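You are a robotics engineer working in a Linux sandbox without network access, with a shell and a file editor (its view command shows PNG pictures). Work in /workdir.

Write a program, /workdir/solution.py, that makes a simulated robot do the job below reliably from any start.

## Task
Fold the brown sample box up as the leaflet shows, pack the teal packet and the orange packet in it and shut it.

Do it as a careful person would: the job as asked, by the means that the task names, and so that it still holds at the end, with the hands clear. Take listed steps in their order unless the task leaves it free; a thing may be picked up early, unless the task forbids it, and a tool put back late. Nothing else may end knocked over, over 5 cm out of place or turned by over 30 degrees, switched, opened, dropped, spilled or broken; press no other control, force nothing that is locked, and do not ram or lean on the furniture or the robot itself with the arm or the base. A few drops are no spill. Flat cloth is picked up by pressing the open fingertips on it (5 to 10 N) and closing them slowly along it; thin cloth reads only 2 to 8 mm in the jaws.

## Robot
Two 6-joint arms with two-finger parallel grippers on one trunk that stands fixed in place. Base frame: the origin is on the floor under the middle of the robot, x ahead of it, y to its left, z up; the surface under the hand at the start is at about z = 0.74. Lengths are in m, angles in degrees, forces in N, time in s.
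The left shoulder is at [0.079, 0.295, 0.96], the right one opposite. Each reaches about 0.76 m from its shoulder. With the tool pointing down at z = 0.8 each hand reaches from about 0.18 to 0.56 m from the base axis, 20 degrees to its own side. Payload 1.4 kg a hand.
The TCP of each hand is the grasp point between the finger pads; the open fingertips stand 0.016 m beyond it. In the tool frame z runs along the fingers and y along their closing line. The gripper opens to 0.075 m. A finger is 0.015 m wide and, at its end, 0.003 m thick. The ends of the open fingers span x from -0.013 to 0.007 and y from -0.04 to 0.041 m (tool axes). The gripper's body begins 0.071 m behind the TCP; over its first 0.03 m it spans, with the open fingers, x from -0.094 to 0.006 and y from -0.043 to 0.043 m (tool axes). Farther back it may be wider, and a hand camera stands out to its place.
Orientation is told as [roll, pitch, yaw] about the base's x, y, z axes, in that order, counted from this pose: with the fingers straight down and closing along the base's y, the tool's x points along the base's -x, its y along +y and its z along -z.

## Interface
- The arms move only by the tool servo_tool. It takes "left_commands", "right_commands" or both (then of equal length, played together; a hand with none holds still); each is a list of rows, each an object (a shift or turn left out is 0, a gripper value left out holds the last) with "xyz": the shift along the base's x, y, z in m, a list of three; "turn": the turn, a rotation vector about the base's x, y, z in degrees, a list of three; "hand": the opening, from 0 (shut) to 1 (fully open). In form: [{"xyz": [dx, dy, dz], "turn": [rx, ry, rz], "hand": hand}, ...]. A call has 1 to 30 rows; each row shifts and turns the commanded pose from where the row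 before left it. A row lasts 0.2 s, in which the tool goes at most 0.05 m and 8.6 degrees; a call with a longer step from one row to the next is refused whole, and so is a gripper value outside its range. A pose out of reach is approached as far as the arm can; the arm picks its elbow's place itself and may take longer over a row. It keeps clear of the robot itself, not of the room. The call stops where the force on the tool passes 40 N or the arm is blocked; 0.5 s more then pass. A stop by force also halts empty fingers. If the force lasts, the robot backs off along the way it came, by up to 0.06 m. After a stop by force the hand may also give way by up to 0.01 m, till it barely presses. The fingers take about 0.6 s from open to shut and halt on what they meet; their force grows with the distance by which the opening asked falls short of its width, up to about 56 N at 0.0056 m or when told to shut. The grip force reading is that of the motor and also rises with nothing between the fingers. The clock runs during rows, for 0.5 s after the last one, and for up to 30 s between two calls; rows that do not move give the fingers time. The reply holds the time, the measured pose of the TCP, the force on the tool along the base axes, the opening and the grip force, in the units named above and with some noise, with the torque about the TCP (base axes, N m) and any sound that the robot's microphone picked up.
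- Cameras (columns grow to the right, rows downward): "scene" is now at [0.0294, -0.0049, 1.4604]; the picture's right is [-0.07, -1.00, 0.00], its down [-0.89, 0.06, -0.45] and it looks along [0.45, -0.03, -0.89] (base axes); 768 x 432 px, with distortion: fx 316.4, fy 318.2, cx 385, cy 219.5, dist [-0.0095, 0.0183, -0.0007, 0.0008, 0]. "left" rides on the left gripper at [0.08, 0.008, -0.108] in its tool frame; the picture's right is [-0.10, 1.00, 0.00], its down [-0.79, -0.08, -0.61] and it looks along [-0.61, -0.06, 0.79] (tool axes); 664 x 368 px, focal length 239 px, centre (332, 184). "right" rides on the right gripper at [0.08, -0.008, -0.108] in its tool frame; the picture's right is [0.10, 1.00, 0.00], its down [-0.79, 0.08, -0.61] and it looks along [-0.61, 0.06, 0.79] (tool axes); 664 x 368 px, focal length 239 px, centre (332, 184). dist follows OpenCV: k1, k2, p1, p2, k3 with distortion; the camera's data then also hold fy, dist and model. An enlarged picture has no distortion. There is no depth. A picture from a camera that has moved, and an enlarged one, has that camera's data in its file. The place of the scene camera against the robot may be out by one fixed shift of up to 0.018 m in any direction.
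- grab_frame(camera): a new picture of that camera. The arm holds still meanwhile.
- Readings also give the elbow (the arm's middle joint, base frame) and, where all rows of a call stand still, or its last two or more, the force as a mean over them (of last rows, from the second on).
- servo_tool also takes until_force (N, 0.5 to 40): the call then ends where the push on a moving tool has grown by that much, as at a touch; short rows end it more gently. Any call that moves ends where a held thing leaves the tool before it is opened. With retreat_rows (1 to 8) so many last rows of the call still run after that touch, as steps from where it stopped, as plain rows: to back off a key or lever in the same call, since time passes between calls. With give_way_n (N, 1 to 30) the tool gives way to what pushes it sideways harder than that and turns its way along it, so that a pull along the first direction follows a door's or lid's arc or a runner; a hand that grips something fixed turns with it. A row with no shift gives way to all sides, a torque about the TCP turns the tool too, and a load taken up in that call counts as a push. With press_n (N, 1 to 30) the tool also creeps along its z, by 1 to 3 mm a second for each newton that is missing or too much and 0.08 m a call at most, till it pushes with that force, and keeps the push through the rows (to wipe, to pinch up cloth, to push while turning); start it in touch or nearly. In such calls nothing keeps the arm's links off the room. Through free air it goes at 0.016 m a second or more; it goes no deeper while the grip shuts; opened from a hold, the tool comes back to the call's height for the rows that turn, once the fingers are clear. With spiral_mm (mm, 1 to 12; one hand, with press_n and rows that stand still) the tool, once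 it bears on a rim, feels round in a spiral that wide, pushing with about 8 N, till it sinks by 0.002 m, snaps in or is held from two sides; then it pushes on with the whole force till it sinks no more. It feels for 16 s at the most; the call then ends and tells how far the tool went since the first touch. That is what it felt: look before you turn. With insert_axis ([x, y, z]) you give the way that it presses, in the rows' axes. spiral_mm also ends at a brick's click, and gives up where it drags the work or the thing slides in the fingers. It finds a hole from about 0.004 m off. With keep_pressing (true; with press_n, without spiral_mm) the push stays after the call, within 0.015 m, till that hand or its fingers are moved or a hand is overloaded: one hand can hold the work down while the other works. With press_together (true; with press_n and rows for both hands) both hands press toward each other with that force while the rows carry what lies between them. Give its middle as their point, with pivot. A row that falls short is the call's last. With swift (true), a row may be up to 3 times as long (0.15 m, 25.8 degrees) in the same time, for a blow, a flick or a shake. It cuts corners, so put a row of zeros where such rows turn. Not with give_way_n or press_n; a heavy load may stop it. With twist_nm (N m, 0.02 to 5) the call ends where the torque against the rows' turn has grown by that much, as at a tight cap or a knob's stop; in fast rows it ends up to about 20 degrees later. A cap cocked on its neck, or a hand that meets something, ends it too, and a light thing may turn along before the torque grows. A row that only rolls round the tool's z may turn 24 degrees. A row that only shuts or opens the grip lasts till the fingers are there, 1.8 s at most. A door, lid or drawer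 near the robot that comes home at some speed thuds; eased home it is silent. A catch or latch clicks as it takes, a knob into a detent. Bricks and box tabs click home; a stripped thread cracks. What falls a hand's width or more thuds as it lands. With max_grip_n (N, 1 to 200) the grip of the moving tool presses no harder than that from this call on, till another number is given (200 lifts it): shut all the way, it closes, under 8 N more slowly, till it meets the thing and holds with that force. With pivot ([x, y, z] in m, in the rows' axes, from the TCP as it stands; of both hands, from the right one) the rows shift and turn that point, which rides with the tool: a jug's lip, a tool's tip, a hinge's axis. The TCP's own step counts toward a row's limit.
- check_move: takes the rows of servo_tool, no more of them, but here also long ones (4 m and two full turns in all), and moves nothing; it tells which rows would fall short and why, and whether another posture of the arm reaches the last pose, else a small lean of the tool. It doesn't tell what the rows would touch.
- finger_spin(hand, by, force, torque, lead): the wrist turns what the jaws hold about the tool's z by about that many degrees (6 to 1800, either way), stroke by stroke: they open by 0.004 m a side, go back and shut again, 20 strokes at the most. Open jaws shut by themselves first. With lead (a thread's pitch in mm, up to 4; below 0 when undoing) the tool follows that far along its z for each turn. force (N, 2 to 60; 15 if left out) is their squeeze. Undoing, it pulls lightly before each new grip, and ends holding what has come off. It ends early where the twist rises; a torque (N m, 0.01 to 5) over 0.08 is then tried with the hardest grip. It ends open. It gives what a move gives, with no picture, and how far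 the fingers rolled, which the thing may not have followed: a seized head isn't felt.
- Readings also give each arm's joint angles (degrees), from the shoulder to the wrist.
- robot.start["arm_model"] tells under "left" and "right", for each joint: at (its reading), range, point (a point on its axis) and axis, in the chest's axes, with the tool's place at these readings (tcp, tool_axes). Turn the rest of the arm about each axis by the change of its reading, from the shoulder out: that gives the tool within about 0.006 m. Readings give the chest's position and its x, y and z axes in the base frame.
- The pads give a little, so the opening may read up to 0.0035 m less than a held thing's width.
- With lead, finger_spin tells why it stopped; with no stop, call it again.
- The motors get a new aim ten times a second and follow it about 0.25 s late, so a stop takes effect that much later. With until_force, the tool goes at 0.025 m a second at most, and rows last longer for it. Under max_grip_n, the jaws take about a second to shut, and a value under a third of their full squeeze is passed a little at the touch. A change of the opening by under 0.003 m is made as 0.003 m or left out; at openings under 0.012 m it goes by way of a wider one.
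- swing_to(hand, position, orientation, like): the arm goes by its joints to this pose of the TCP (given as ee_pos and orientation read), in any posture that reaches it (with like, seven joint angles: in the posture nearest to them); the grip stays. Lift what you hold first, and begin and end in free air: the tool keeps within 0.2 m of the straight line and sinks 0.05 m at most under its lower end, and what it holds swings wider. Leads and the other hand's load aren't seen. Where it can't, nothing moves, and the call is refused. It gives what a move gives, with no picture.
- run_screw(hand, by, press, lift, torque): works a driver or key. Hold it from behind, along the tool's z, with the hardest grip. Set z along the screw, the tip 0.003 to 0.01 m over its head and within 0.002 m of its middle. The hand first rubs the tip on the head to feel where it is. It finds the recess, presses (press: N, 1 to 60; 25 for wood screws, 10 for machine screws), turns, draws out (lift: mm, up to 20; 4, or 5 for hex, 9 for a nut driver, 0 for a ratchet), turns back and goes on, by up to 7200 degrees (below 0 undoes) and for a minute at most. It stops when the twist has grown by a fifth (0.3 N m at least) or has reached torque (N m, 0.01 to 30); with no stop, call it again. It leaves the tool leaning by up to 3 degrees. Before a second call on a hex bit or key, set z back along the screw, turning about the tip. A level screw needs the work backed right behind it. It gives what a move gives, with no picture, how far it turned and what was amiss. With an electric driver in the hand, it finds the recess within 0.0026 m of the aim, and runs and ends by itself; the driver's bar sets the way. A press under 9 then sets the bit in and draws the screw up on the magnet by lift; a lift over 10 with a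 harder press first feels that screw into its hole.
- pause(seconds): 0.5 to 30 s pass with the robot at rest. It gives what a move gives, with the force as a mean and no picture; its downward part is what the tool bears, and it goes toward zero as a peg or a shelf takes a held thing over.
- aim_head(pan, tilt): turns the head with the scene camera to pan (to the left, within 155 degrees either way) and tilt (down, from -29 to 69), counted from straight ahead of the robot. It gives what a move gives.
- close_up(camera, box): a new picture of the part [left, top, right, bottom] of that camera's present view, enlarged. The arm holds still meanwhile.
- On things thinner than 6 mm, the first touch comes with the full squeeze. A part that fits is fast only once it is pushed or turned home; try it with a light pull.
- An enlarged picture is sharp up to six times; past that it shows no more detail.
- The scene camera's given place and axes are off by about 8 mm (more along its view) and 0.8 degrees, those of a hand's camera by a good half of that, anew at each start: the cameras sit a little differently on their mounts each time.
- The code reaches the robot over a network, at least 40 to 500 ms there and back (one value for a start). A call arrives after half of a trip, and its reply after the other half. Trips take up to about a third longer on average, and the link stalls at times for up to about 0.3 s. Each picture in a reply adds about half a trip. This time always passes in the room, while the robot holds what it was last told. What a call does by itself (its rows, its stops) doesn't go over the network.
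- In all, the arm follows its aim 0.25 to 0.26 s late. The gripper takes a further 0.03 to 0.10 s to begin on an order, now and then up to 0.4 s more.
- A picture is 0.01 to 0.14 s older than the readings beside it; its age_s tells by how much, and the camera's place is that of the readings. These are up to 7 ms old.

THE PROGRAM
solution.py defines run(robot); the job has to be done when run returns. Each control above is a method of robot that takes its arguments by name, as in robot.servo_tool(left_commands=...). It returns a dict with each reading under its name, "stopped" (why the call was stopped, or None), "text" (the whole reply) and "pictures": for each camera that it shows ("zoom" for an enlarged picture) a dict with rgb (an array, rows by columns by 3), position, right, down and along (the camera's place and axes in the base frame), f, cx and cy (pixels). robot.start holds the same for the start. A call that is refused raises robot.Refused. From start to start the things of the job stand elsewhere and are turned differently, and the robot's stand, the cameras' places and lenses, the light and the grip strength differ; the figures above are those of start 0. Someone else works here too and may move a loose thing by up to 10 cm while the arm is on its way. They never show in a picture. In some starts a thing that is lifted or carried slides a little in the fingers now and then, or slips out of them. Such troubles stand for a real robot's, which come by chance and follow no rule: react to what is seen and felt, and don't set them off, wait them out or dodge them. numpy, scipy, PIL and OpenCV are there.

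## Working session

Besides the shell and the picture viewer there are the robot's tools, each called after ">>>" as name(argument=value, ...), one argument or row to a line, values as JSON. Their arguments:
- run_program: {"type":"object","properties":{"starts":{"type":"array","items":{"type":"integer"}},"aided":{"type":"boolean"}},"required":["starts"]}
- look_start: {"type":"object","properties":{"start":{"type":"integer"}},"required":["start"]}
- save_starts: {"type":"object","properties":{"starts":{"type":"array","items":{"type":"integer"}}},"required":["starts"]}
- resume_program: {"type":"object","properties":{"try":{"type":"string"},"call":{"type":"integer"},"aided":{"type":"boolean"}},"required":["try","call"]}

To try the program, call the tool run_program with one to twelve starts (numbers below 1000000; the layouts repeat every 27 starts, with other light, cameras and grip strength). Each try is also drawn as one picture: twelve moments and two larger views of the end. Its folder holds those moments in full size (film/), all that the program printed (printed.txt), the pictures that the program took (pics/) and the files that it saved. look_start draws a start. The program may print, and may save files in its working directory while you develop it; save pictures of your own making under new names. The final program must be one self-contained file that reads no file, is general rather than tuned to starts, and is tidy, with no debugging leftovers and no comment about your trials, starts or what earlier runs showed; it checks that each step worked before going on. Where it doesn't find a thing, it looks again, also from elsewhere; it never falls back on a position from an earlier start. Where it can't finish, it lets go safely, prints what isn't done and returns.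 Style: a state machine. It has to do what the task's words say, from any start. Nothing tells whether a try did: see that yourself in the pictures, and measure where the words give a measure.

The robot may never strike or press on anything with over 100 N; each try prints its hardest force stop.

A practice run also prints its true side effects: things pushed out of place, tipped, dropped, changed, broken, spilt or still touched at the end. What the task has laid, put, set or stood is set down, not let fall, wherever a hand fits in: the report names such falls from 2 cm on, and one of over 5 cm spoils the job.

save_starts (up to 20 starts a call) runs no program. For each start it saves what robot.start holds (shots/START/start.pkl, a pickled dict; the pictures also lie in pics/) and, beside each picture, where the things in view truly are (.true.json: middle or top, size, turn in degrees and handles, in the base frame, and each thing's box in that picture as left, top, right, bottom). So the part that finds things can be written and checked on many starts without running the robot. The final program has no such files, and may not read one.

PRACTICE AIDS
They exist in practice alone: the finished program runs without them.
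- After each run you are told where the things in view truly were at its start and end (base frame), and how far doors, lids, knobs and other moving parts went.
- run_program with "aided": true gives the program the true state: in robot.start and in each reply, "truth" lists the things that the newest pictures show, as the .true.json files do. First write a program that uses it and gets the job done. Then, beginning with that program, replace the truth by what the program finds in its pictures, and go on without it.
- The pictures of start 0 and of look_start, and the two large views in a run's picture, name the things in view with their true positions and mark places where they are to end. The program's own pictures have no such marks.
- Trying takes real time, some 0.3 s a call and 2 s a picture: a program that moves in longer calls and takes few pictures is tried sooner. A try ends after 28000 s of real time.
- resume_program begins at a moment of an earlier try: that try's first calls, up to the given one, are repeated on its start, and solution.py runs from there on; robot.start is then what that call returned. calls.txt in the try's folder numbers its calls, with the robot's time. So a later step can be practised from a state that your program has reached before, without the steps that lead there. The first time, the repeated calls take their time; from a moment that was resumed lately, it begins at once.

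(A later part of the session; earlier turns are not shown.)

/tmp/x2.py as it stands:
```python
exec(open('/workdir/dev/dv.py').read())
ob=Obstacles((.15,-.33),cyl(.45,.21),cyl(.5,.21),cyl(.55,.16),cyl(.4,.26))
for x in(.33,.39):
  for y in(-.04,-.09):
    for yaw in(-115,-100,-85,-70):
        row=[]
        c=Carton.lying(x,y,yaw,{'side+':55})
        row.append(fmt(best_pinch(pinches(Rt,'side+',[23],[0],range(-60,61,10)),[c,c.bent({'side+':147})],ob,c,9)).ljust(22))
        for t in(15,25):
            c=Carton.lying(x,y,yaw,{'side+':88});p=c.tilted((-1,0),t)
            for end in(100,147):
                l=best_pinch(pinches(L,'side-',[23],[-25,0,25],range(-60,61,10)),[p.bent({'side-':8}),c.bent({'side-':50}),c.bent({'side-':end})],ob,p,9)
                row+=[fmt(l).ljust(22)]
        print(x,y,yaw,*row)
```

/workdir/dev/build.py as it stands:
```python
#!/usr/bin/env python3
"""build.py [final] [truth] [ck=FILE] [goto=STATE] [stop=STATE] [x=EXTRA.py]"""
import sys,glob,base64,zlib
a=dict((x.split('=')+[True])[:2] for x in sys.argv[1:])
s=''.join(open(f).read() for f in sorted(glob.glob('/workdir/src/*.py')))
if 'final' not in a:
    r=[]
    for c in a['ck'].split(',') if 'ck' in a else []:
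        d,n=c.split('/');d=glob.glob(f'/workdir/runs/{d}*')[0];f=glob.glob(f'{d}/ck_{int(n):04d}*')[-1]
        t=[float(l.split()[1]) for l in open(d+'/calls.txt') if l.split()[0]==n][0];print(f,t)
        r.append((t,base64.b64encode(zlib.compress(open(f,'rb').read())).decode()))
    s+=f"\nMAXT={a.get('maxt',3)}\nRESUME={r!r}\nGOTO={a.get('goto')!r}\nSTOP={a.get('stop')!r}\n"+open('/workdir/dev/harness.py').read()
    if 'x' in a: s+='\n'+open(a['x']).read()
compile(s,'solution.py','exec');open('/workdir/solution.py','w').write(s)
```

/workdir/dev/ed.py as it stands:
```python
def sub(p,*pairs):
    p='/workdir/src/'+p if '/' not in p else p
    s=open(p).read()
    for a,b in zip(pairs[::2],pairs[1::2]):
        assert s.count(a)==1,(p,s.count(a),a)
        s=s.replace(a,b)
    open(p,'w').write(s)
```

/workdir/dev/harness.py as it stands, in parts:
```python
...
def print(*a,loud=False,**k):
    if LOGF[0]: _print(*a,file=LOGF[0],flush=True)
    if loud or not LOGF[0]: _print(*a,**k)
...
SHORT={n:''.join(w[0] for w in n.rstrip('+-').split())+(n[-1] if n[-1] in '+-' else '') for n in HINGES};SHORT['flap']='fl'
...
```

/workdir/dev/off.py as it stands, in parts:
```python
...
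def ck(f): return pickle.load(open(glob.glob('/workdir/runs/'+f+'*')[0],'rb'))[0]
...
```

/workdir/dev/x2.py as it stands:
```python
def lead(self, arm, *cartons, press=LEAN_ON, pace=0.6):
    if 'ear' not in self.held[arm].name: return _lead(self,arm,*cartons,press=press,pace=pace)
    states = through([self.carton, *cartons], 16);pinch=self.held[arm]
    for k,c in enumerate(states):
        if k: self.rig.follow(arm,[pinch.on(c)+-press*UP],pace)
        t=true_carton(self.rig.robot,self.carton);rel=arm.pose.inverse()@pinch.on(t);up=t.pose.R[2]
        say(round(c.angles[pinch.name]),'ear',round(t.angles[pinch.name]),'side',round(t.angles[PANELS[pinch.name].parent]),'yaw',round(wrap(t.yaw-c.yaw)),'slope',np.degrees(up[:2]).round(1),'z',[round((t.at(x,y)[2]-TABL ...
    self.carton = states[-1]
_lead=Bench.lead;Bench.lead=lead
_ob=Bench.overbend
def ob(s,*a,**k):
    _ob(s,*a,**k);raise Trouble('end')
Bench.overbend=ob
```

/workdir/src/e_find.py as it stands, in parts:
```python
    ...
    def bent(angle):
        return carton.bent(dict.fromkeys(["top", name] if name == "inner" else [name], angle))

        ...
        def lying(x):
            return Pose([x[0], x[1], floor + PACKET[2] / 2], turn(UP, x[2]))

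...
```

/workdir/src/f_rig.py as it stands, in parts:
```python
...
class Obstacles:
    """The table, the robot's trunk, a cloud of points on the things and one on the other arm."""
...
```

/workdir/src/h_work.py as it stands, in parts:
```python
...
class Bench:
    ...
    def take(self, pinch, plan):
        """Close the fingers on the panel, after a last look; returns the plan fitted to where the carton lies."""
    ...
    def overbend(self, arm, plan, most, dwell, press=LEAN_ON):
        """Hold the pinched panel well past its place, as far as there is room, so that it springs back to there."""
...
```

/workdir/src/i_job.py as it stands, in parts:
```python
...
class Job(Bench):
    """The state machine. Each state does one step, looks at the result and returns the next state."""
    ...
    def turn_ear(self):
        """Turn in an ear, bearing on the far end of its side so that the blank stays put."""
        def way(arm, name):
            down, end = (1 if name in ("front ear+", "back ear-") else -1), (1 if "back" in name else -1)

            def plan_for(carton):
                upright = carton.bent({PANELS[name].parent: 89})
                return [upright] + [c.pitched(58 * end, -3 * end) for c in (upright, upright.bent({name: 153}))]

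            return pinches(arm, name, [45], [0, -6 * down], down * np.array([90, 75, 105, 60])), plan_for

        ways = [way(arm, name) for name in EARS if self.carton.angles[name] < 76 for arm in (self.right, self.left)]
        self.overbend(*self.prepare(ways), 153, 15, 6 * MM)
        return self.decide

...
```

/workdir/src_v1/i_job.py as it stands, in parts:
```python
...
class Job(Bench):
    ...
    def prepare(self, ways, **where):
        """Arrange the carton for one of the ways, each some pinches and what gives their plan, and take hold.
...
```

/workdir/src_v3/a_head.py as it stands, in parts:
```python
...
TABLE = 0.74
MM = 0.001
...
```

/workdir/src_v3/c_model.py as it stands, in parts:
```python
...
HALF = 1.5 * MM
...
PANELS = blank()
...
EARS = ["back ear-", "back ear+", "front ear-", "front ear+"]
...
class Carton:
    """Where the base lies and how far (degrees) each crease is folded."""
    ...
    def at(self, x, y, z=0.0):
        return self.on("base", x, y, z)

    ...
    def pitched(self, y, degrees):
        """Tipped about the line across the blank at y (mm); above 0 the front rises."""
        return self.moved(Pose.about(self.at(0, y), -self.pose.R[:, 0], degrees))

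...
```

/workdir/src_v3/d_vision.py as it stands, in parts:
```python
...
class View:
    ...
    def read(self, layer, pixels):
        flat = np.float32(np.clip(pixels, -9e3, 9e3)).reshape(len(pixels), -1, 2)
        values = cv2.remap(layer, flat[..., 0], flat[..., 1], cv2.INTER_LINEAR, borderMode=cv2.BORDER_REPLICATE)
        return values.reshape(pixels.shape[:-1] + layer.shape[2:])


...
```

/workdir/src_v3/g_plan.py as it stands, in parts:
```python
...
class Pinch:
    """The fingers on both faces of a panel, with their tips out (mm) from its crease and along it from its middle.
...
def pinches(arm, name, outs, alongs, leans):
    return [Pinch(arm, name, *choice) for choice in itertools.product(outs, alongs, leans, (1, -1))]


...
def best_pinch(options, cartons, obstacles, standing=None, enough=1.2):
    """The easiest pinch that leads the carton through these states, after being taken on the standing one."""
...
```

```bash
cd /workdir; cat runs/078_start69/log.txt | cut -c1-230
```

```text
 [238] pinch right front ear- (45, 6, -60, -1)
 [243] look m=0.38/277 moved 0,0 err -10.3 2.2 0.3 be-=-0/-6 r[,1,-3,-4]
 [250] 0 ear -1 side 88 yaw 0 slope [-0.   0.7] z [np.float64(-0.3), np.float64(1.3), np.float64(-0.3), np.float64(1.3)] slip [-8.  6.  6.] [ 2. -1.  0.] err [2. 1. 1.] [0.2 0.4 0. ] b -1 1
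 [251] 0 ear 0 side 90 yaw 0 slope [0. 0.] z [np.float64(-0.0), np.float64(-0.0), np.float64(-0.0), np.float64(-0.0)] slip [-8.  6.  6.] [ 0. -2.  0.] err [5. 2. 5.] [1.1 1.  0.2] b 0 1
 [252] 15 ear 9 side 90 yaw 6 slope [0. 0.] z [np.float64(-0.0), np.float64(-0.0), np.float64(-0.0), np.float64(-0.0)] slip [-9.  4.  7.] [-0. -2.  0.] err [4. 0. 5.] [ 1.4  0.5 -0.2] b 0 1
 [253] 31 ear 11 side 90 yaw 19 slope [0. 0.] z [np.float64(-0.0), np.float64(-0.0), np.float64(-0.0), np.float64(-0.0)] slip [-10.   2.   8.] [ 0. -2.  0.] err [4. 0. 5.] [ 1.1  0.2 -0.1] b 0 1
 [254] 46 ear 4 side 92 yaw 41 slope [-0.   1.2] z [np.float64(-0.0), np.float64(2.6), np.float64(-0.0), np.float64(2.6)] slip [-10.  -1.   8.] [ 0. -2.  0.] err [4. 1. 5.] [ 1.8  0.4 -0.1] b 0 1
 [255] 61 ear 4 side 92 yaw 57 slope [0.  1.2] z [np.float64(-0.0), np.float64(2.6), np.float64(-0.0), np.float64(2.6)] slip [-10.  -4.   7.] [ 0. -2.  0.] err [4. 2. 4.] [ 1.5 -0.1 -0. ] b -1 1
 [256] 76 ear 7 side 93 yaw 69 slope [-0.   1.6] z [np.float64(0.0), np.float64(3.4), np.float64(-0.0), np.float64(3.4)] slip [-10.  -7.   6.] [ 0. -2.  0.] err [3. 5. 3.] [ 1.4  0.  -0.2] b -1 2
 [257] 92 ear 8 side 94 yaw 84 slope [0.  2.3] z [np.float64(1.2), np.float64(6.2), np.float64(1.2), np.float64(6.2)] slip [-9. -8.  4.] [ 0. -2.  0.] err [-0.  6.  3.] [1.4 1.  0.3] b -1 1
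 [258] 107 ear 10 side 94 yaw 96 slope [0.  2.5] z [np.float64(0.9), np.float64(6.1), np.float64(0.9), np.float64(6.1)] slip [ -6. -10.   3.] [ 0. -3.  0.] err [1. 2. 4.] [ 0.6 -0.  -0. ] b -1 1
 [259] 122 ear 16 side 94 yaw 105 slope [-0.   2.3] z [np.float64(1.2), np.float64(6.2), np.float64(1.2), np.float64(6.2)] slip [ -4. -10.  -0.] [ 1. -2.  1.] err [-1.  1.  3.] [ 0.2  0.3 -0.3] b -1 1
 [260] 138 ear 21 side 94 yaw 115 slope [0.  2.7] z [np.float64(2.5), np.float64(8.1), np.float64(2.5), np.float64(8.1)] slip [ -3. -10.  -2.] [ 1. -2.  1.] err [-3. -1.  4.] [ 0.1  0.6 -0.6] b -1 0
 [261] 153 ear 31 side 94 yaw 121 slope [0. 3.] z [np.float64(2.5), np.float64(8.9), np.float64(2.5), np.float64(8.9)] slip [  2. -10.  -4.] [ 1. -2.  0.] err [-2. -0.  4.] [ 0.1  0.7 -0.7] b -1 0
 [262] 153 ear 31 side 94 yaw 121 slope [0. 3.] z [np.float64(2.5), np.float64(8.9), np.float64(2.5), np.float64(8.9)] slip [ 2. -9. -4.] [ 1. -2.  1.] err [-2.  0.  4.] [ 0.1  0.6 -0.5] b -1 0
 [263] held 15 (470,3) yaw 4.0 tilt 3 s+=85 be+=89 s-=94 fe-=31 be-=-4 t=2
 [263] 153 ear 31 side 94 yaw 121 slope [0.  2.8] z [np.float64(2.5), np.float64(8.5), np.float64(2.5), np.float64(8.5)] slip [ 2. -9. -4.] [ 1. -2.  0.] err [-1.  1.  4.] [ 0.1  0.5 -0.5] b -1 0
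 [264] 139 ear 30 side 93 yaw 110 slope [0.  2.3] z [np.float64(1.8), np.float64(6.7), np.float64(1.9), np.float64(6.8)] slip [ -1. -10.  -1.] [-0. -2. -0.] err [7. 3. 5.] [ 0.9 -1.5  0.6] b -1 1
 [265] 125 ear 26 side 93 yaw 100 slope [0.  2.3] z [np.float64(1.2), np.float64(6.2), np.float64(1.2), np.float64(6.2)] slip [ -2. -12.  -0.] [-0. -2.  0.] err [6. 3. 4.] [ 1.3 -1.4  0.6] b -1 1
 [266] 111 ear 23 side 93 yaw 89 slope [0.  1.9] z [np.float64(0.6), np.float64(4.8), np.float64(0.6), np.float64(4.8)] slip [ -3. -11.   2.] [-0. -2.  0.] err [7. 1. 5.] [ 1.4 -1.3  0.3] b -1 1
 [267] 97 ear 19 side 93 yaw 78 slope [0.  1.6] z [np.float64(0.6), np.float64(4.0), np.float64(0.6), np.float64(4.0)] slip [ -6. -11.   3.] [-0. -2.  0.] err [6. 0. 4.] [ 1.6 -1.1  0.4] b -1 1
 [267] 97 ear 19 side 93 yaw 78 slope [0.  1.6] z [np.float64(0.6), np.float64(4.0), np.float64(0.6), np.float64(4.0)] slip [ -6. -11.   3.] [-0. -2.  0.] err [6. 0. 4.] [ 1.6 -1.1  0.4] b -1 1
 [268] 97 ear 16 side 91 yaw 81 slope [-0.2  0.5] z [np.float64(0.6), np.float64(1.7), np.float64(0.1), np.float64(1.2)] slip [ -5. -11.   4.] [-0. -2.  0.] err [-0. -1. -0.] [ 0.1 -0.1  0.1] b -1 1
 [273] look m=0.10/339 moved 7,2 err -80.3 -93.1 -79.4 s+=89/85 fe-=95/16 be-=-0/-4 r[0,4,3]
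TROUBLE [273] turn_ear: the carton does not look as it should ['ob', 'overbend', 'look']
     l err [-4.2 -2.1 -1.1] [-1.   0.5 -0.1] w 0.075 F [-0.4, -0.6, -0.8]
     r err [-1.1 -0.5  0.6] [ 0.3 -0.5  0.1] w 0.034 F [5.0, 2.6, -3.5]
turn_ear: the carton does not look as it should
=== 273 t=581 real=676 recover (497,-55) yaw -35.2 s+=85 be+=89 s-=86 fe-=16 be-=-4
TRUE [1.0, 0.5, 1.3, -0.3, -0.1, 0.4] [[-162.0, -148.0, 8.0], [-228.0, -235.0, 8.0]]
END 273 real=676 turn_ear | (414,-155) yaw -116.5 s+=89 be+=91 s-=89 fe-=86 gape 180.0
```

```bash
cd /workdir; python3 - <<'E'
s=open('dev/x2.py').read()
s=s.replace("[round((t.at(x,y)[2]-TABLE-HALF)/MM,1) for x,y in((-71,-61),(-71,61),(71,-61),(71,61))]","np.round([(t.at(x,y)[2]-TABLE-HALF)/MM for x,y in((-71,-61),(-71,61),(71,-61),(71,61))],1)").replace("], 16);","], 24);")
s+='''
PITCH,PRESS=9,4
def turn_ear(self):
    arm,name=self.right,'front ear-';end=-1
    upright = self.carton.bent({PANELS[name].parent: 89})
    plan=[upright] + [c.pitched(58 * end, -PITCH * end) for c in (upright, upright.bent({name: 153}))]
    plan=self.take(Pinch(arm,name,45,6,-60,-1),plan)
    self.overbend(arm,plan,153,15,PRESS*MM)
Job.turn_ear=turn_ear
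'''
open('dev/x2.py','w').write(s)
E
python3 dev/build.py maxt=0 ck=076_start69/238 x=dev/x2.py
```

```text
/workdir/runs/076_start69/ck_0238_turn_ear.pkl 520.1
```

>>> resume_program(
  try="076_start69",
  call=238,
  aided=true,
)

```text
start 69: the program ran to its end; ended at 580 s after 32 calls; force stops 0; side effects: none; picture: runs/079_start69/film.png
truly, at the start (base frame, m): brown sample box middle [0.48, -0.11, 0.741], turned -68.0 degrees; teal packet middle [0.402, 0.049, 0.749], turned 95.0 degrees; brown sample box inside top [0.481, -0.11, 0.743], turned -68.0 degrees; orange packet middle [0.305, 0.154, 0.749], turned -67.0 degrees; spool of white cord middle [0.45, 0.21, 0.763], turned 180.0 degrees; brown sample box inner wall middle [0.35, -0.164, 0.741], turned to 0.0 degrees (shut 90.0, open 0.0); brown sample box wall top middle [0.375, -0.154, 0.741], turned to -0.0 degrees (shut 90.0, open 0.0); brown sample box front wall middle [0.4, -0.143, 0.741], turned to -0.0 degrees (shut 90.0, open 0.0); brown sample box left front ear middle [0.362, -0.055, 0.741], turned to -0.0 degrees (shut 90.0, open 0.0); brown sample box right front ear middle [0.435, -0.232, 0.741], turned to -0.0 degrees (shut 90.0, open 0.0); brown sample box left side middle [0.443, -0.022, 0.741], turned to -0.0 degrees (shut 90.0, open 0.0); brown sample box left back ear middle [0.522, 0.01, 0.741], turned to 0.0 degrees (shut 90.0, open 0.0); brown sample box right side middle [0.516, -0.199, 0.741], turned to -0.0 degrees (shut 90.0, open 0.0); brown sample box back wall middle [0.559, -0.078, 0.741], turned to -0.0 degrees (shut 90.0, open 0.0); brown sample box left lid wing middle [0.604, 0.032, 0.741], turned to 0.0 degrees (shut 90.0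, open 0.0); blue shorts middle [0.494, 0.48, 0.773], its own corners (two of the hem, then the upper outer ends) [[0.448, 0.491, 0.741], [0.457, 0.362, 0.741], [0.562, 0.362, 0.746], [0.587, 0.511, 0.742]], the middle of its top edge [0.514, 0.405, 0.741], 18% lying open
truly, at the end (base frame, m): brown sample box middle [0.503, -0.048, 0.742], turned -34.0 degrees; teal packet middle [0.402, 0.049, 0.749], turned 95.0 degrees; brown sample box inside top [0.504, -0.047, 0.743], turned -34.0 degrees; orange packet middle [0.305, 0.154, 0.749], turned -67.0 degrees; brown sample box left front ear middle [0.405, -0.085, 0.767], turned to 24.6 degrees (shut 90.0, open 0.0); brown sample box inner wall middle [0.425, -0.165, 0.742], turned to 1.3 degrees (shut 90.0, open 0.0); brown sample box wall top middle [0.44, -0.142, 0.742], turned to 1.3 degrees (shut 90.0, open 0.0); brown sample box front wall middle [0.455, -0.12, 0.742], turned to -1.2 degrees (shut 90.0, open 0.0); brown sample box left side middle [0.442, -0.008, 0.766], turned to 86.0 degrees (shut 90.0, open 0.0); brown sample box right front ear middle [0.516, -0.162, 0.766], turned to -1.1 degrees (shut 90.0, open 0.0); brown sample box right side middle [0.564, -0.089, 0.766], turned to 85.4 degrees (shut 90.0, open 0.0); brown sample box right back ear middle [0.574, -0.025, 0.768], turned to 89.1 degrees (shut 90.0, open 0.0); brown sample box left back ear middle [0.487, 0.065, 0.765], turned to -6.0 degrees (shut 90.0, open 0.0); brown sample box back wall middle [0.55, 0.023, 0.742], turned to 0.3 degrees (shut 90.0, open 0.0); blue shorts middle [0.494, 0.48, 0.773], its own corners (two of the hem, then the upper outer ends) [[0.448, 0.491, 0.741], [0.457, 0.362, 0.741], [0.562, 0.362, 0.746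], [0.587, 0.511, 0.742]], the middle of its top edge [0.514, 0.405, 0.741], 18% lying open; brown sample box left lid wing middle [0.526, 0.139, 0.742], turned to 0.4 degrees (shut 90.0, open 0.0)
truly, parts that move: brown sample box inner wall turns from 90 (shut) to 0 (open) degrees: 0 at the start, 0 to 1.4 on the way, 1.3 at the end; brown sample box wall top turns from 90 (shut) to 0 (open) degrees: -0 at the start, -0 to 3.8 on the way, 1.3 at the end; brown sample box front wall turns from 90 (shut) to 0 (open) degrees: -0 at the start, -7.2 to 1 on the way, -1.2 at the end; brown sample box left front ear turns from 90 (shut) to 0 (open) degrees: -0 at the start, -5.7 to 58 on the way, 24.6 at the end; brown sample box right front ear turns from 90 (shut) to 0 (open) degrees: -0 at the start, -1.2 to -0 on the way, -1.1 at the end; brown sample box left side turns from 90 (shut) to 0 (open) degrees: -0 at the start, -0 to 97.3 on the way, 86 at the end; brown sample box left back ear turns from 90 (shut) to 0 (open) degrees: 0 at the start, -6 to 0 on the way, -6 at the end; brown sample box right side turns from 90 (shut) to 0 (open) degrees: -0 at the start, -0 to 85.6 on the way, 85.4 at the end
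TROUBLE [270] turn_ear: the carton does not look as it should ['ob', 'overbend', 'look']
TRUE [-1.2, 1.3, 1.3, 0.3, 0.0, 0.4] [[-177.0, -101.0, 8.0], [-228.0, -235.0, 8.0]]
END 270 real=84 turn_ear | (413,-154) yaw -116.5 s+=89 be+=91 s-=89 fe-=86 gape 180.0
```

```bash
cd /workdir; cat $(ls -d runs/* | tail -1)/log.txt | cut -c1-200
```

```text
 [238] pinch right front ear- (45, 6, -60, -1)
 [243] look m=0.38/281 moved 0,0 err -10.3 2.2 0.3 be-=-0/-6 r[,1,-3,-4]
 [251] 0 ear -1 side 88 yaw -1 slope [0.  0.7] z [-0.3  1.2 -0.2  1.3] slip [-10.   5.   7.] [ 2. -1.  1.] err [-1.  1.  0.] [ 0.1  0.2 -0.2] b -1 1
 [252] 0 ear 0 side 90 yaw 0 slope [ 0.  -2.7] z [ 5.5 -0.1  5.5 -0.1] slip [-9.  5.  5.] [ 0. -5.  0.] err [5. 2. 5.] [ 1.3  0.9 -0.2] b 3 1
 [253] 22 ear 21 side 90 yaw 0 slope [ 0.  -1.8] z [ 3.4 -0.4  3.4 -0.4] slip [-10.   3.   7.] [ 2. -6.  0.] err [6. 1. 3.] [ 1.3  0.4 -0.4] b 2 1
 [254] 44 ear 42 side 92 yaw 0 slope [-0.  -1.8] z [ 3.4 -0.4  3.4 -0.4] slip [-11.  -1.   7.] [ 2. -6.  0.] err [ 5. -1.  3.] [ 1.6  0.7 -0.6] b 2 0
 [255] 66 ear 56 side 94 yaw 7 slope [ 0.  -1.8] z [ 3.4 -0.4  3.4 -0.4] slip [-11.  -4.   5.] [ 4. -6.  0.] err [ 3. -1.  1.] [ 1.   0.4 -0.6] b 2 -3
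 [256] 87 ear 57 side 96 yaw 27 slope [ 0.  -1.8] z [4.4 0.6 4.4 0.6] slip [-9. -7.  3.] [ 5. -6.  0.] err [1. 2. 3.] [ 0.1  0.3 -0.6] b 2 -7
 [257] 109 ear 57 side 96 yaw 48 slope [-0.  -2.1] z [4.8 0.2 4.8 0.2] slip [-8. -8.  0.] [ 5. -2.  1.] err [-1.  0.  5.] [-0.   0.2 -1. ] b 2 -7
 [258] 131 ear 57 side 96 yaw 71 slope [ 0.  -2.1] z [4.8 0.2 4.8 0.2] slip [-5. -9. -3.] [4. 1. 1.] err [-1. -2.  6.] [-0.8  0.2 -0.7] b 2 -7
 [259] 153 ear 57 side 96 yaw 93 slope [-0.  -1.6] z [3.4 0.  3.4 0. ] slip [-0. -8. -6.] [2. 3. 1.] err [-0. -3.  7.] [-1.  0. -1.] b 1 -6
 [260] 153 ear 57 side 95 yaw 93 slope [-0.  -1.6] z [3.4 0.  3.4 0. ] slip [-0. -8. -6.] [2. 3. 1.] err [ 0. -3.  7.] [-1.   0.  -0.9] b 1 -6
 [261] held 15 (496,-40) yaw -23.5 tilt 2 s+=85 be+=89 s-=95 fe-=58 be-=-6 f=-6 t=3 b=2
 [261] 153 ear 58 side 95 yaw 93 slope [ 0.  -1.8] z [ 3.4 -0.4  3.4 -0.4] slip [-0. -9. -6.] [2. 3. 0.] err [ 0. -2.  7.] [-0.9 -0.1 -0.7] b 2 -6
 [262] 134 ear 51 side 94 yaw 84 slope [-0.  -0.7] z [ 1.3 -0.3  1.3 -0.3] slip [ -3. -10.  -1.] [ 1.  3. -0.] err [10.  5.  6.] [ 2.6 -1.2  0.4] b 1 -3
 [263] 116 ear 32 side 96 yaw 84 slope [-0.  -1.2] z [ 2.6 -0.   2.6 -0. ] slip [ -5. -10.  -1.] [2. 3. 0.] err [8. 5. 6.] [ 2.8 -0.4  0.1] b 1 -2
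 [264] 97 ear 14 side 97 yaw 84 slope [-0.  -1.9] z [4.4 0.2 4.4 0.2] slip [ -8. -10.   1.] [1. 3. 0.] err [9. 6. 7.] [ 2.9 -0.4  0.6] b 2 -2
 [264] 97 ear 14 side 97 yaw 84 slope [-0.  -1.9] z [4.4 0.2 4.4 0.2] slip [ -8. -10.   1.] [1. 3. 0.] err [9. 6. 7.] [ 2.9 -0.4  0.6] b 2 -2
 [265] 97 ear 14 side 89 yaw 83 slope [ 0.  -1.8] z [ 3.4 -0.4  3.4 -0.4] slip [ -6. -10.   4.] [0. 3. 0.] err [6. 4. 4.] [ 2.1 -0.4  0.4] b 2 -2
 [270] look m=0.09/298 moved 13,0 err -76.8 -102.4 -83.0 s+=89/85 fe-=98/25 be-=-0/-6 r[-4,,4,,1]
TROUBLE [270] turn_ear: the carton does not look as it should ['ob', 'overbend', 'look']
     l err [-4.4 -1.8 -1.2] [-1.   0.5 -0.1] w 0.075 F [0.3, -1.3, -0.3]
     r err [-1.5  0.8  0.8] [ 0.3 -0.2  0.1] w 0.034 F [-3.6, 0.1, -2.8]
turn_ear: the carton does not look as it should
=== 270 t=579 real=84 recover (503,-48) yaw -33.6 s+=85 be+=89 s-=86 fe-=25 be-=-6
TRUE [-1.2, 1.3, 1.3, 0.3, 0.0, 0.4] [[-177.0, -101.0, 8.0], [-228.0, -235.0, 8.0]]
END 270 real=84 turn_ear | (413,-154) yaw -116.5 s+=89 be+=91 s-=89 fe-=86 gape 180.0
```

```bash
cd /workdir; sed -i 's/PITCH,PRESS=9,4/PITCH,PRESS=6,5/; s/Pinch(arm,name,45,6,-60,-1)/Pinch(arm,name,45,-4,-60,-1)/' dev/x2.py; python3 dev/build.py maxt=0 ck=076_start69/238 x=dev/x2.py
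```

```text
/workdir/runs/076_start69/ck_0238_turn_ear.pkl 520.1
```

>>> resume_program(
  try="076_start69",
  call=238,
  aided=true,
)

```text
start 69: the program ran to its end; ended at 577 s after 30 calls; force stops 0; side effects: none; picture: runs/080_start69/film.png
truly, at the start (base frame, m): brown sample box middle [0.48, -0.11, 0.741], turned -68.0 degrees; teal packet middle [0.402, 0.049, 0.749], turned 95.0 degrees; brown sample box inside top [0.481, -0.11, 0.743], turned -68.0 degrees; orange packet middle [0.305, 0.154, 0.749], turned -67.0 degrees; spool of white cord middle [0.45, 0.21, 0.763], turned 180.0 degrees; brown sample box inner wall middle [0.35, -0.164, 0.741], turned to 0.0 degrees (shut 90.0, open 0.0); brown sample box wall top middle [0.375, -0.154, 0.741], turned to -0.0 degrees (shut 90.0, open 0.0); brown sample box front wall middle [0.4, -0.143, 0.741], turned to -0.0 degrees (shut 90.0, open 0.0); brown sample box left front ear middle [0.362, -0.055, 0.741], turned to -0.0 degrees (shut 90.0, open 0.0); brown sample box right front ear middle [0.435, -0.232, 0.741], turned to -0.0 degrees (shut 90.0, open 0.0); brown sample box left side middle [0.443, -0.022, 0.741], turned to -0.0 degrees (shut 90.0, open 0.0); brown sample box left back ear middle [0.522, 0.01, 0.741], turned to 0.0 degrees (shut 90.0, open 0.0); brown sample box right side middle [0.516, -0.199, 0.741], turned to -0.0 degrees (shut 90.0, open 0.0); brown sample box back wall middle [0.559, -0.078, 0.741], turned to -0.0 degrees (shut 90.0, open 0.0); brown sample box left lid wing middle [0.604, 0.032, 0.741], turned to 0.0 degrees (shut 90.0, open 0.0); blue shorts middle [0.494, 0.48, 0.773], its own corners (two of the hem, then the upper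 outer ends) [[0.448, 0.491, 0.741], [0.457, 0.362, 0.741], [0.562, 0.362, 0.746], [0.587, 0.511, 0.742]], the middle of its top edge [0.514, 0.405, 0.741], 18% lying open
truly, at the end (base frame, m): brown sample box middle [0.419, -0.153, 0.742], turned -122.0 degrees; teal packet middle [0.402, 0.049, 0.749], turned 95.0 degrees; brown sample box inside top [0.42, -0.153, 0.743], turned -122.0 degrees; orange packet middle [0.305, 0.154, 0.749], turned -67.0 degrees; brown sample box left front ear middle [0.393, -0.085, 0.767], turned to 92.0 degrees (shut 90.0, open 0.0); brown sample box front wall middle [0.346, -0.107, 0.742], turned to 0.1 degrees (shut 90.0, open 0.0); brown sample box right side middle [0.38, -0.215, 0.766], turned to 85.4 degrees (shut 90.0, open 0.0); brown sample box right front ear middle [0.305, -0.169, 0.765], turned to -1.0 degrees (shut 90.0, open 0.0); brown sample box left side middle [0.457, -0.09, 0.766], turned to 86.2 degrees (shut 90.0, open 0.0); brown sample box wall top middle [0.322, -0.093, 0.742], turned to 0.1 degrees (shut 90.0, open 0.0); brown sample box right back ear middle [0.444, -0.223, 0.768], turned to 89.1 degrees (shut 90.0, open 0.0); brown sample box inner wall middle [0.299, -0.079, 0.742], turned to 0.0 degrees (shut 90.0, open 0.0); brown sample box back wall middle [0.491, -0.198, 0.742], turned to -0.0 degrees (shut 90.0, open 0.0); brown sample box left back ear middle [0.531, -0.133, 0.765], turned to -6.0 degrees (shut 90.0, open 0.0); brown sample box lid middle [0.56, -0.24, 0.742], turned to 0.0 degrees (shut 90.0, open 0.0); brown sample box right lid wing middle [0.518, -0.314, 0.742], turned to 1.3 degrees (shut 90.0, open 0.0)
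truly, parts that move: brown sample box inner wall turns from 90 (shut) to 0 (open) degrees: 0 at the start, 0 to 0 on the way, 0 at the end; brown sample box wall top turns from 90 (shut) to 0 (open) degrees: -0 at the start, -0 to 0.1 on the way, 0.1 at the end; brown sample box front wall turns from 90 (shut) to 0 (open) degrees: -0 at the start, -0 to 1 on the way, 0.1 at the end; brown sample box left front ear turns from 90 (shut) to 0 (open) degrees: -0 at the start, -5.7 to 153.5 on the way, 92 at the end; brown sample box right front ear turns from 90 (shut) to 0 (open) degrees: -0 at the start, -1.2 to -0 on the way, -1 at the end; brown sample box left side turns from 90 (shut) to 0 (open) degrees: -0 at the start, -0 to 92.9 on the way, 86.2 at the end; brown sample box left back ear turns from 90 (shut) to 0 (open) degrees: 0 at the start, -6 to 0 on the way, -6 at the end; brown sample box right side turns from 90 (shut) to 0 (open) degrees: -0 at the start, -0 to 85.6 on the way, 85.4 at the end
TROUBLE [268] turn_ear: end ['ob']
TRUE [0.1, 0.1, 0.0, -0.0, 0.0, 0.4] [[-167.0, -110.0, 7.0], [-206.0, -247.0, 7.0]]
END 268 real=73 turn_ear | (409,-150) yaw -121.4 s+=89 be+=91 s-=89 fe-=93 gape 180.0
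```

```bash
cd /workdir; cat $(ls -d runs/* | tail -1)/log.txt | cut -c1-200
```

```text
 [238] pinch right front ear- (45, -4, -60, -1)
 [243] look m=0.40/269 moved 0,0 err -10.2 2.2 0.4 be-=-0/-6 r[,1,-3,-4]
 [249] 0 ear 0 side 89 yaw 0 slope [0.  0.7] z [-0.3  1.3 -0.3  1.3] slip [-9.  5.  6.] [-0. -1.  0.] err [ 0. -0. -0.] [ 0.  -0.   0.2] b -1 1
 [250] 0 ear 0 side 90 yaw 0 slope [ 0.  -2.8] z [ 5.5 -0.5  5.5 -0.5] slip [-10.   5.   6.] [-0. -1.  0.] err [8. 3. 8.] [2.3 1.1 0.1] b 3 1
 [251] 22 ear 22 side 91 yaw -1 slope [-0.  -2.5] z [ 5.1 -0.1  5.1 -0.1] slip [-11.   2.   7.] [ 0. -1.  0.] err [11.  2.  8.] [ 2.5  1.4 -0.3] b 2 1
 [252] 44 ear 45 side 91 yaw -2 slope [ 0.  -2.3] z [ 4.8 -0.2  4.8 -0.2] slip [-11.  -2.   7.] [ 0. -1. -0.] err [12.  3.  7.] [ 2.7  1.8 -0.2] b 2 1
 [253] 66 ear 67 side 92 yaw -2 slope [-0.  -2.5] z [ 5.1 -0.1  5.1 -0.1] slip [-11.  -5.   6.] [ 0. -1.  0.] err [12.  2.  6.] [ 2.7  1.8 -0.1] b 2 1
 [254] 87 ear 90 side 92 yaw -2 slope [ 0.  -2.5] z [ 5.1 -0.1  5.1 -0.1] slip [-10.  -8.   4.] [ 1. -1. -0.] err [13.  2.  6.] [2.7 2.1 0.1] b 2 0
 [255] 109 ear 111 side 92 yaw -2 slope [-0. -3.] z [6.5 0.1 6.5 0.1] slip [ -7. -10.   1.] [ 1. -1.  0.] err [14.  1.  7.] [2.6 1.9 0.1] b 3 0
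 [256] 131 ear 133 side 93 yaw -2 slope [ 0.  -3.4] z [ 6.9 -0.3  6.9 -0.3] slip [ -3. -12.  -2.] [ 1. -1. -0.] err [14.  2.  8.] [2.5 2.1 0.5] b 3 0
 [257] 153 ear 153 side 93 yaw -1 slope [ 0.  -4.1] z [ 8.6 -0.1  8.7 -0. ] slip [  2. -10.  -6.] [ 1. -1.  0.] err [13.  2. 10.] [2.1 2.6 0.1] b 4 0
 [258] 153 ear 153 side 93 yaw -1 slope [ 0.  -4.1] z [ 8.6 -0.1  8.7 -0. ] slip [  1. -10.  -6.] [ 1. -1.  0.] err [14.  2. 10.] [2.1 2.6 0.1] b 4 0
 [259] held 15 (439,-148) yaw -117.5 tilt 4 s+=85 be+=89 s-=93 fe-=154 be-=-6 b=4
 [259] 153 ear 154 side 93 yaw -1 slope [ 0.  -4.1] z [ 8.6 -0.1  8.7 -0. ] slip [ 1. -9. -6.] [ 1. -1.  0.] err [14.  3. 10.] [2.1 2.6 0.2] b 4 0
 [260] 134 ear 136 side 92 yaw -2 slope [ 0.  -3.5] z [ 7.3 -0.3  7.3 -0.3] slip [ -2. -10.  -2.] [ 1. -1.  0.] err [15.  3. 10.] [2.4 2.3 0.3] b 4 0
 [261] 116 ear 123 side 92 yaw -7 slope [-0.  -3.4] z [ 6.9 -0.3  6.9 -0.3] slip [ -4. -11.   1.] [ 1. -1.  0.] err [16.  5.  8.] [2.7 3.1 0.9] b 3 0
 [262] 97 ear 110 side 92 yaw -12 slope [-0.  -3.4] z [ 6.9 -0.3  6.9 -0.3] slip [ -7. -10.   3.] [ 0. -1.  0.] err [16.  5.  8.] [2.2 3.4 0.4] b 3 0
 [262] 97 ear 110 side 92 yaw -12 slope [-0.  -3.4] z [ 6.9 -0.3  6.9 -0.3] slip [ -7. -10.   3.] [ 0. -1.  0.] err [16.  5.  8.] [2.2 3.4 0.4] b 3 0
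 [263] 97 ear 102 side 90 yaw -5 slope [0. 0.] z [-0. -0. -0. -0.] slip [ -6. -10.   4.] [ 0. -1.  0.] err [ 1. -0. -0.] [ 0.1  0.4 -0.2] b 0 0
 [268] look m=0.44/320 moved 7,5 err -9.9 2.3 0.5 s+=89/85 fe-=93/92 be-=-0/-6 r[-1,,3,,3]
TROUBLE [268] turn_ear: end ['ob']
     l err [-4.4 -1.8 -1.2] [-1.   0.5 -0.1] w 0.075 F [-0.9, -0.7, -0.8]
     r err [ 0.3  0.6 -0.7] [ 0.1 -0.2 -0.1] w 0.034 F [4.1, 2.5, -2.4]
turn_ear: end
=== 268 t=576 real=73 recover (419,-153) yaw -121.9 s+=85 be+=89 s-=86 fe-=92 be-=-6
TRUE [0.1, 0.1, 0.0, -0.0, 0.0, 0.4] [[-167.0, -110.0, 7.0], [-206.0, -247.0, 7.0]]
END 268 real=73 turn_ear | (409,-150) yaw -121.4 s+=89 be+=91 s-=89 fe-=93 gape 180.0
```

```bash
cd /workdir; cat > /tmp/k3.py <<'E'
exec(open('/workdir/dev/off.py').read())
job=ck('076_start69/ck_0198')
for a in job.rig.arms: a.mishaps=[]
around=Obstacles(job.corner)
for y in (-0.16,-0.08):
 for yaw in (-60,-90,-120,-150,-180,-210):
  carton=Carton.lying(0.42,y,yaw,job.carton.angles);row=[]
  for name in EARS:
    for arm in job.rig.arms:
        down,end = (1 if name in ("front ear+", "back ear-") else -1),(1 if "back" in name else -1)
        out=[]
        for al,pit,outs in ((-6,3,[45]),(0,4,[45]),(3,5,[45]),(3,5,[49])):
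            upright = carton.bent({PANELS[name].parent: 89})
            plan=[upright] + [c.pitched(58 * end, -pit * end) for c in (upright, upright.bent({name: 153}))]
            options = pinches(arm, name, outs, [al * down], down * np.array([90, 75, 105, 60]))
            out.append(best_pinch(options, plan, around, carton, 2.9))
        if max(o[1] for o in out)>0.3: row.append(f'{arm.name[0]}:{SHORT[name]} '+' '.join(f'{o[1]:.1f}({abs(o[0].choice[2]) if o[0] else 0})' for o in out))
  print(y,yaw,' | '.join(row),flush=True)
E
python3 /tmp/k3.py
```

```text
-0.16 -60 l:fe- 0.4(105) -0.0(105) -0.3(105) -0.1(105)
-0.16 -90 
-0.16 -120 r:be+ 1.3(90) 0.7(90) 0.6(75) 1.0(90) | r:fe- 1.6(60) 1.1(60) 0.9(60) 1.2(60) | r:fe+ 0.4(90) 0.4(90) 0.3(90) 0.4(90)
-0.16 -150 r:be- 0.8(75) 0.2(75) -0.0(75) 0.5(75) | r:be+ 1.5(75) 1.5(75) 1.2(75) 1.7(75) | r:fe- 1.3(60) 1.1(60) 0.9(60) 1.2(60) | r:fe+ 1.5(75) 1.5(75) 1.2(75) 1.7(75)
-0.16 -180 r:be- 1.6(60) 1.1(60) 0.9(60) 1.2(60) | r:be+ 1.5(75) 1.5(75) 1.2(75) 1.7(75) | r:fe+ 1.5(75) 1.5(75) 1.2(75) 1.7(75)
-0.16 -210 r:be- 0.9(75) 0.2(75) -0.0(75) 0.5(75) | l:fe+ 0.5(105) -0.0(105) -0.3(105) 0.3(105) | r:fe+ 0.2(90) 0.3(90) 0.3(90) 0.4(90)
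-0.08 -60 l:be- 0.5(105) -0.0(105) -0.3(105) 0.3(105) | l:fe- 0.5(105) -0.0(105) -0.3(105) 0.3(105)
-0.08 -90 
-0.08 -120 r:be+ 1.3(90) 0.7(90) 0.5(90) 1.0(90) | r:fe- 1.6(60) 1.1(60) 0.9(60) 1.2(60) | r:fe+ 1.3(90) 0.7(90) 0.5(90) 1.0(90)
-0.08 -150 r:be- 0.1(75) 0.2(75) -0.0(75) 0.3(75) | r:be+ 1.3(90) 1.3(75) 1.2(75) 1.2(75) | r:fe+ 1.3(90) 1.3(75) 1.2(75) 1.2(75)
-0.08 -180 r:be- 1.6(60) 1.1(60) 0.9(60) 1.2(60) | r:be+ 1.5(75) 1.5(75) 1.2(75) 1.5(75) | r:fe+ 1.3(90) 0.7(90) 0.5(90) 1.0(90)
-0.08 -210 l:be+ 0.5(105) -0.0(105) -0.3(105) 0.3(105) | l:fe+ 0.5(105) -0.0(105) -0.3(105) 0.3(105)
```

```bash
cd /workdir; cat > /tmp/e3.py <<'E'
exec(open('/workdir/dev/ed.py').read())
sub('i_job.py','c.pitched(58 * end, -3 * end) for c in (upright, upright.bent({name: 153}))','c.pitched(58 * end, -5 * end) for c in (upright, upright.bent({name: 149}))',
'pinches(arm, name, [45], [0, -6 * down], down * np.array([90, 75, 105, 60]))','pinches(arm, name, [45, 48], [3 * down], down * np.array([90, 75, 105, 60]))',
'self.overbend(*self.prepare(ways), 153, 15, 6 * MM)','self.overbend(*self.prepare(ways), 153, 15, 5 * MM)')
E
python3 /tmp/e3.py;  export OMP_NUM_THREADS=1 OPENBLAS_NUM_THREADS=1 STOP=raise_front; (timeout 560 python3 dev/dry.py 0 2 4 6 8 10 12 14 16 18 20 22 24 26 > /tmp/d0.txt 2>&1 &) ; timeout 560 python3 dev/dry.py 1 3 5 7 9 11 13 15 17 19 21 23 25 > /tmp/d1.txt 2>&1; sleep 15; cat /tmp/d0.txt /tmp/d1.txt
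```

```text
0 [ 0.21 -0.18]  s1: s1:R s2:RL sq:L sq:>(42,-10,-105)RR ear:R ear:R ear:>(42,-10,-120)RR ear:>(42,-10,-165)RR | 10s carries 3
2 [ 0.31 -0.33]  s1: s1:R s2:>(42,-21,-90)RRL sq:R sq:R ear:>(42,-21,-120)RR ear:R ear:>(42,-21,-135)RR ear:>(42,-21,-180)RR | 9s carries 4
4 [ 0.21 -0.28]  s1: s1:R turn_round: sq:>(42,-20,-60)RR FAIL the right arm cannot reach that far ['square_side', 'prepare', 'arrange', 'carry', 'carry', 'let_go', 'withdraw', 'follow', 'path_through'] (417,-190) yaw -0.3 s-=50 | 4s carries 1
6 [ 0.26 -0.18]  s1: s1:R s2:RL sq:R sq:R ear:L ear:L ear:>(42,-6,-105)RR ear:>(42,-6,-120)RR | 6s carries 2
8 [ 0.16 -0.18]  s1: s1:R s2:RL sq:R sq:>(38,-6,-105)RL ear:R ear:R ear:>(42,-10,-120)RR ear:>(42,-10,-165)RR | 8s carries 3
10 [ 0.21 -0.23]  s1: s1:R s2:>(38,-11,-110)RRL sq:L sq:>(38,-11,-90)RR ear:L ear:>(38,-11,-105)RR ear:>(38,-11,-135)RR ear:>(42,-11,-135)RR | 9s carries 5
12 [ 0.31 -0.13]  s1: s1:R s2:>(42,-1,-110)RRL sq:L sq:>(42,-5,-90)RR ear:R ear:>(42,-5,-105)RR ear:>(42,-5,-120)RR ear:>(42,-5,-165)RR | 11s carries 5
14 [ 0.26 -0.28]  s1: s1:R s2:RL sq:L sq:>(42,-16,-90)RR ear:>(42,-16,-120)RR ear:R ear:>(42,-16,-135)RR ear:>(42,-16,-165)RR | 10s carries 4
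16 [ 0.26 -0.28]  s1: s1:R s2:RL sq:R sq:R ear:R ear:R ear:>(42,-16,-135)RR ear:>(42,-16,-165)RR | 6s carries 2
18 [ 0.31 -0.28]  s1: s1:R s2:RL sq:>(42,-12,-120)LL sq:>(42,-12,-90)RR ear:>(42,-12,-105)RR ear:R ear:>(46,-12,-120)RR ear:>(38,-16,-165)RR | 11s carries 5
20 [ 0.31 -0.28]  s1: s1:R s2:RL sq:R sq:R ear:R ear:R ear:>(46,-12,-120)RR ear:>(42,-16,-165)RR | 7s carries 2
22 [ 0.21 -0.18]  s1: s1:R s2:RL sq:L sq:>(42,-10,-105)RR ear:R ear:R ear:>(42,-10,-120)RR ear:>(42,-10,-165)RR | 8s carries 3
24 [ 0.16 -0.13]  s1: s1:R s2:RL sq:R sq:>(38,3,-90)RL ear:L ear:R ear:>(38,3,-165)LR ear:L | 11s carries 2
1 [ 0.16 -0.23]  s1: s1:R s2:RL sq:R sq:>(38,-11,-90)RR ear:>(38,-11,-105)RR ear:>(38,-11,-135)RR ear:>(42,-11,-135)RR ear:>(42,-11,-165)RR | 10s carries 5
3 [ 0.26 -0.28]  s1: s1:R s2:RL sq:R sq:>(42,-16,-90)RR ear:>(42,-16,-120)RR ear:R ear:R ear:>(42,-16,-165)RR | 9s carries 3
5 [ 0.26 -0.28]  s1: s1:R s2:RL sq:R sq:R ear:R ear:R ear:>(42,-16,-135)RR ear:>(42,-16,-165)RR | 7s carries 2
7 [ 0.26 -0.28]  s1: s1:R s2:>(42,-16,-90)RRL sq:R sq:R ear:>(42,-16,-120)RR ear:R ear:R ear:>(42,-16,-165)RR | 6s carries 3
9 [ 0.21 -0.23]  s1: s1:R s2:>(38,-7,-70)RRL sq:R sq:>(42,-7,-75)RR ear:L ear:L ear:>(42,-7,-105)RR ear:>(42,-7,-120)RR | 8s carries 4
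11 [ 0.31 -0.28]  s1: s1:R s2:>(42,-12,-80)RRL sq:R sq:R ear:>(42,-12,-105)RR ear:R ear:>(42,-12,-135)RR ear:>(42,-12,-165)RR | 7s carries 4
13 [ 0.21 -0.18]  s1: s1:R s2:RL sq:L sq:>(42,-10,-105)RR ear:R ear:R ear:>(42,-10,-120)RR ear:>(42,-10,-165)RR | 11s carries 3
15 [ 0.21 -0.28]  s1: s1: s1:R s2:>(38,-16,-80)RRL sq:R sq:R ear:L ear:>(38,-12,-105)RR ear:>(42,-16,-135)RR ear:>(42,-20,165)RR | 14s carries 4
17 [ 0.21 -0.28]  s1: s1:R s2:RL sq:L sq:>(42,-16,-90)RR ear:>(42,-12,-105)RR ear:R ear:>(42,-12,-135)RR ear:>(42,-12,-165)RR | 9s carries 4
19 [ 0.16 -0.23]  s1: s1:R s2:RL sq:L sq:>(38,-11,-90)RR ear:L ear:>(38,-11,-105)RR ear:>(38,-11,-135)RR ear:R | 7s carries 3
21 [ 0.26 -0.18]  s1: s1:R s2:RL sq:L sq:>(42,-10,-105)RR FAIL the right arm cannot reach that far ['square_side', 'prepare', 'grasp', 'take', 'take', 'follow', 'path_through'] (414,-97) yaw -109.1 s+=38 s-=86 | 3s carries 1
23 [ 0.16 -0.23]  s1: s1:R turn_round: sq: FAIL there is no way to pinch the side- ['square_side', 'prepare', 'feasible'] (430,-103) yaw 59.7 s-=50 | 3s carries 0
25 [ 0.16 -0.13]  s1: s1:R s2:RL sq:L sq:>(38,-5,-90)RR ear:L ear:>(38,-5,-105)RR ear:>(42,-5,-120)RR ear:R | 7s carries 3
```

```bash
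cd /workdir; tail -1 /tmp/d0.txt; for r in 073_start4 074_start50 074_start53; do echo $r; sed -n '1,/turn_ear/p' runs/$r/log.txt | grep -v "look m\|cal \|hist" | cut -c1-170; done
```

```text
26 [ 0.21 -0.18]  s1:R turn_round: sq:R turn_round:>(44,-4,175)R>(41,-11,-100)L s1:R sq:R ear:R ear:>(42,-6,-120)RR ear:R ear:>(42,-6,-165)RR | 7s carries 4
073_start4
=== 9 t=7 real=11 calibrate (395,-80) yaw 65.0 
 [52] blank (390,-92) yaw 62.7  | T (395,-80) yaw 65.0 
=== 52 t=109 real=109 first_side (395,-80) yaw 65.0 
=== 62 t=129 real=128 first_side (402,-126) yaw 62.7 
=== 72 t=145 real=144 first_side (404,-133) yaw 62.0 
 [72] pinch right side- (23, -35, 0, 1)
=== 90 t=172 real=186 turn_round (405,-95) yaw 62.5 s-=49
=== 90 t=172 real=186 square_side (405,-95) yaw 62.5 s-=49
 [90] carry to [ 0.38  -0.122] -135
 [90] pinch right side- (23, -25, -15, 1)
 [106] pinch right side- (28, 0, -20, 1)
 [119] held 60 (398,-105) yaw 129.0 s-=144 fe-=-18 be-=-18
=== 126 t=281 real=330 turn_round (394,-102) yaw 129.0 s-=86 fe-=-7 be-=-7
 [126] carry to [ 0.44  -0.102] 175
 [126] pinch right side- (23, 0, -15, 1)
 [140] carry to [ 0.41  -0.172] -100
 [140] pinch right side- (23, 25, 0, -1)
=== 162 t=329 real=383 first_side (418,-160) yaw -98.5 s-=84 fe-=-7 be-=-7
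 [162] pinch right side+ (23, 0, -30, 1)
=== 184 t=364 real=423 square_side (421,-128) yaw -97.4 s+=51 s-=84 fe-=-7 be-=-7
 [184] pinch right side+ (28, 0, -10, 1)
 [197] held 60 (418,-128) yaw -95.8 s+=143 fe+=-13 be+=-14 s-=84 fe-=-7 be-=-7
=== 204 t=452 real=547 turn_ear (416,-128) yaw -95.7 s+=85 s-=84 fe-=-7 be-=-7
074_start50
=== 6 t=4 real=8 calibrate (487,-67) yaw 58.0 
 [49] blank (490,-56) yaw 60.0  | T (487,-67) yaw 58.0 
=== 49 t=95 real=103 first_side (487,-67) yaw 58.0 
=== 60 t=117 real=131 first_side (440,-127) yaw 58.5 
=== 70 t=133 real=151 first_side (435,-134) yaw 58.4 
 [70] pinch right side- (23, -35, 0, 1)
=== 89 t=157 real=197 turn_round (438,-101) yaw 58.2 s-=49
=== 89 t=157 real=197 square_side (438,-101) yaw 58.2 s-=49
 [89] carry to [ 0.42 -0.1 ] -135
 [89] pinch right side- (23, 0, -15, 1)
 [109] pinch right side- (28, 0, -20, 1)
 [126] held 60 (427,-104) yaw 125.6 s-=143 fe-=-14 be-=-14
=== 133 t=267 real=365 turn_round (426,-107) yaw 124.7 s-=85
 [133] carry to [ 0.44 -0.08] 175
 [133] pinch right side- (23, 0, -30, 1)
 [151] carry to [ 0.41 -0.15] -100
 [151] pinch right side- (23, 0, 0, -1)
=== 168 t=308 real=415 first_side (406,-159) yaw -102.1 s-=84
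 [168] pinch right side+ (23, 20, 0, 1)
=== 185 t=333 real=448 square_side (407,-123) yaw -102.1 s+=50 s-=84
 [185] pinch right side+ (28, 0, -20, 1)
 [204] held 60 (406,-119) yaw -100.6 s+=143 fe+=-14 be+=-14 s-=84
=== 211 t=423 real=568 turn_ear (404,-122) yaw -101.0 s+=85 s-=84
074_start53
=== 6 t=4 real=7 calibrate (472,-80) yaw 84.0 
 [49] blank (472,-72) yaw 85.3  | T (472,-80) yaw 84.0 
=== 49 t=98 real=102 first_side (472,-80) yaw 84.0 
=== 60 t=118 real=128 first_side (443,-98) yaw 85.0 
 [60] pinch right side- (23, 0, 0, 1)
=== 77 t=139 real=169 turn_round (447,-65) yaw 84.1 s-=50
=== 77 t=139 real=169 square_side (447,-65) yaw 84.1 s-=50
 [77] pinch right side- (28, 0, -30, 1)
 [96] held 60 (446,-61) yaw 84.2 s-=143 fe-=-13 be-=-14
=== 103 t=231 real=299 turn_round (444,-63) yaw 84.9 s-=85
 [103] carry to [ 0.44  -0.048] 175
 [103] pinch right side- (23, 0, 0, 1)
 [124] carry to [ 0.41  -0.118] -100
 [124] pinch left side- (23, 0, 30, -1)
=== 146 t=288 real=367 first_side (419,-123) yaw -101.4 s-=85
 [146] pinch right side+ (23, 0, -20, 1)
=== 168 t=322 real=409 square_side (424,-89) yaw -101.4 s+=50 s-=85
 [168] carry to [ 0.42  -0.108] -105
 [168] pinch right side- (23, 0, 0, -1)
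 [187] pinch right side+ (28, 0, -30, 1)
 [204] held 60 (421,-106) yaw -105.1 s+=143 fe+=-14 be+=-14 s-=85
=== 211 t=432 real=545 turn_ear (418,-107) yaw -104.9 s+=85 s-=85
```

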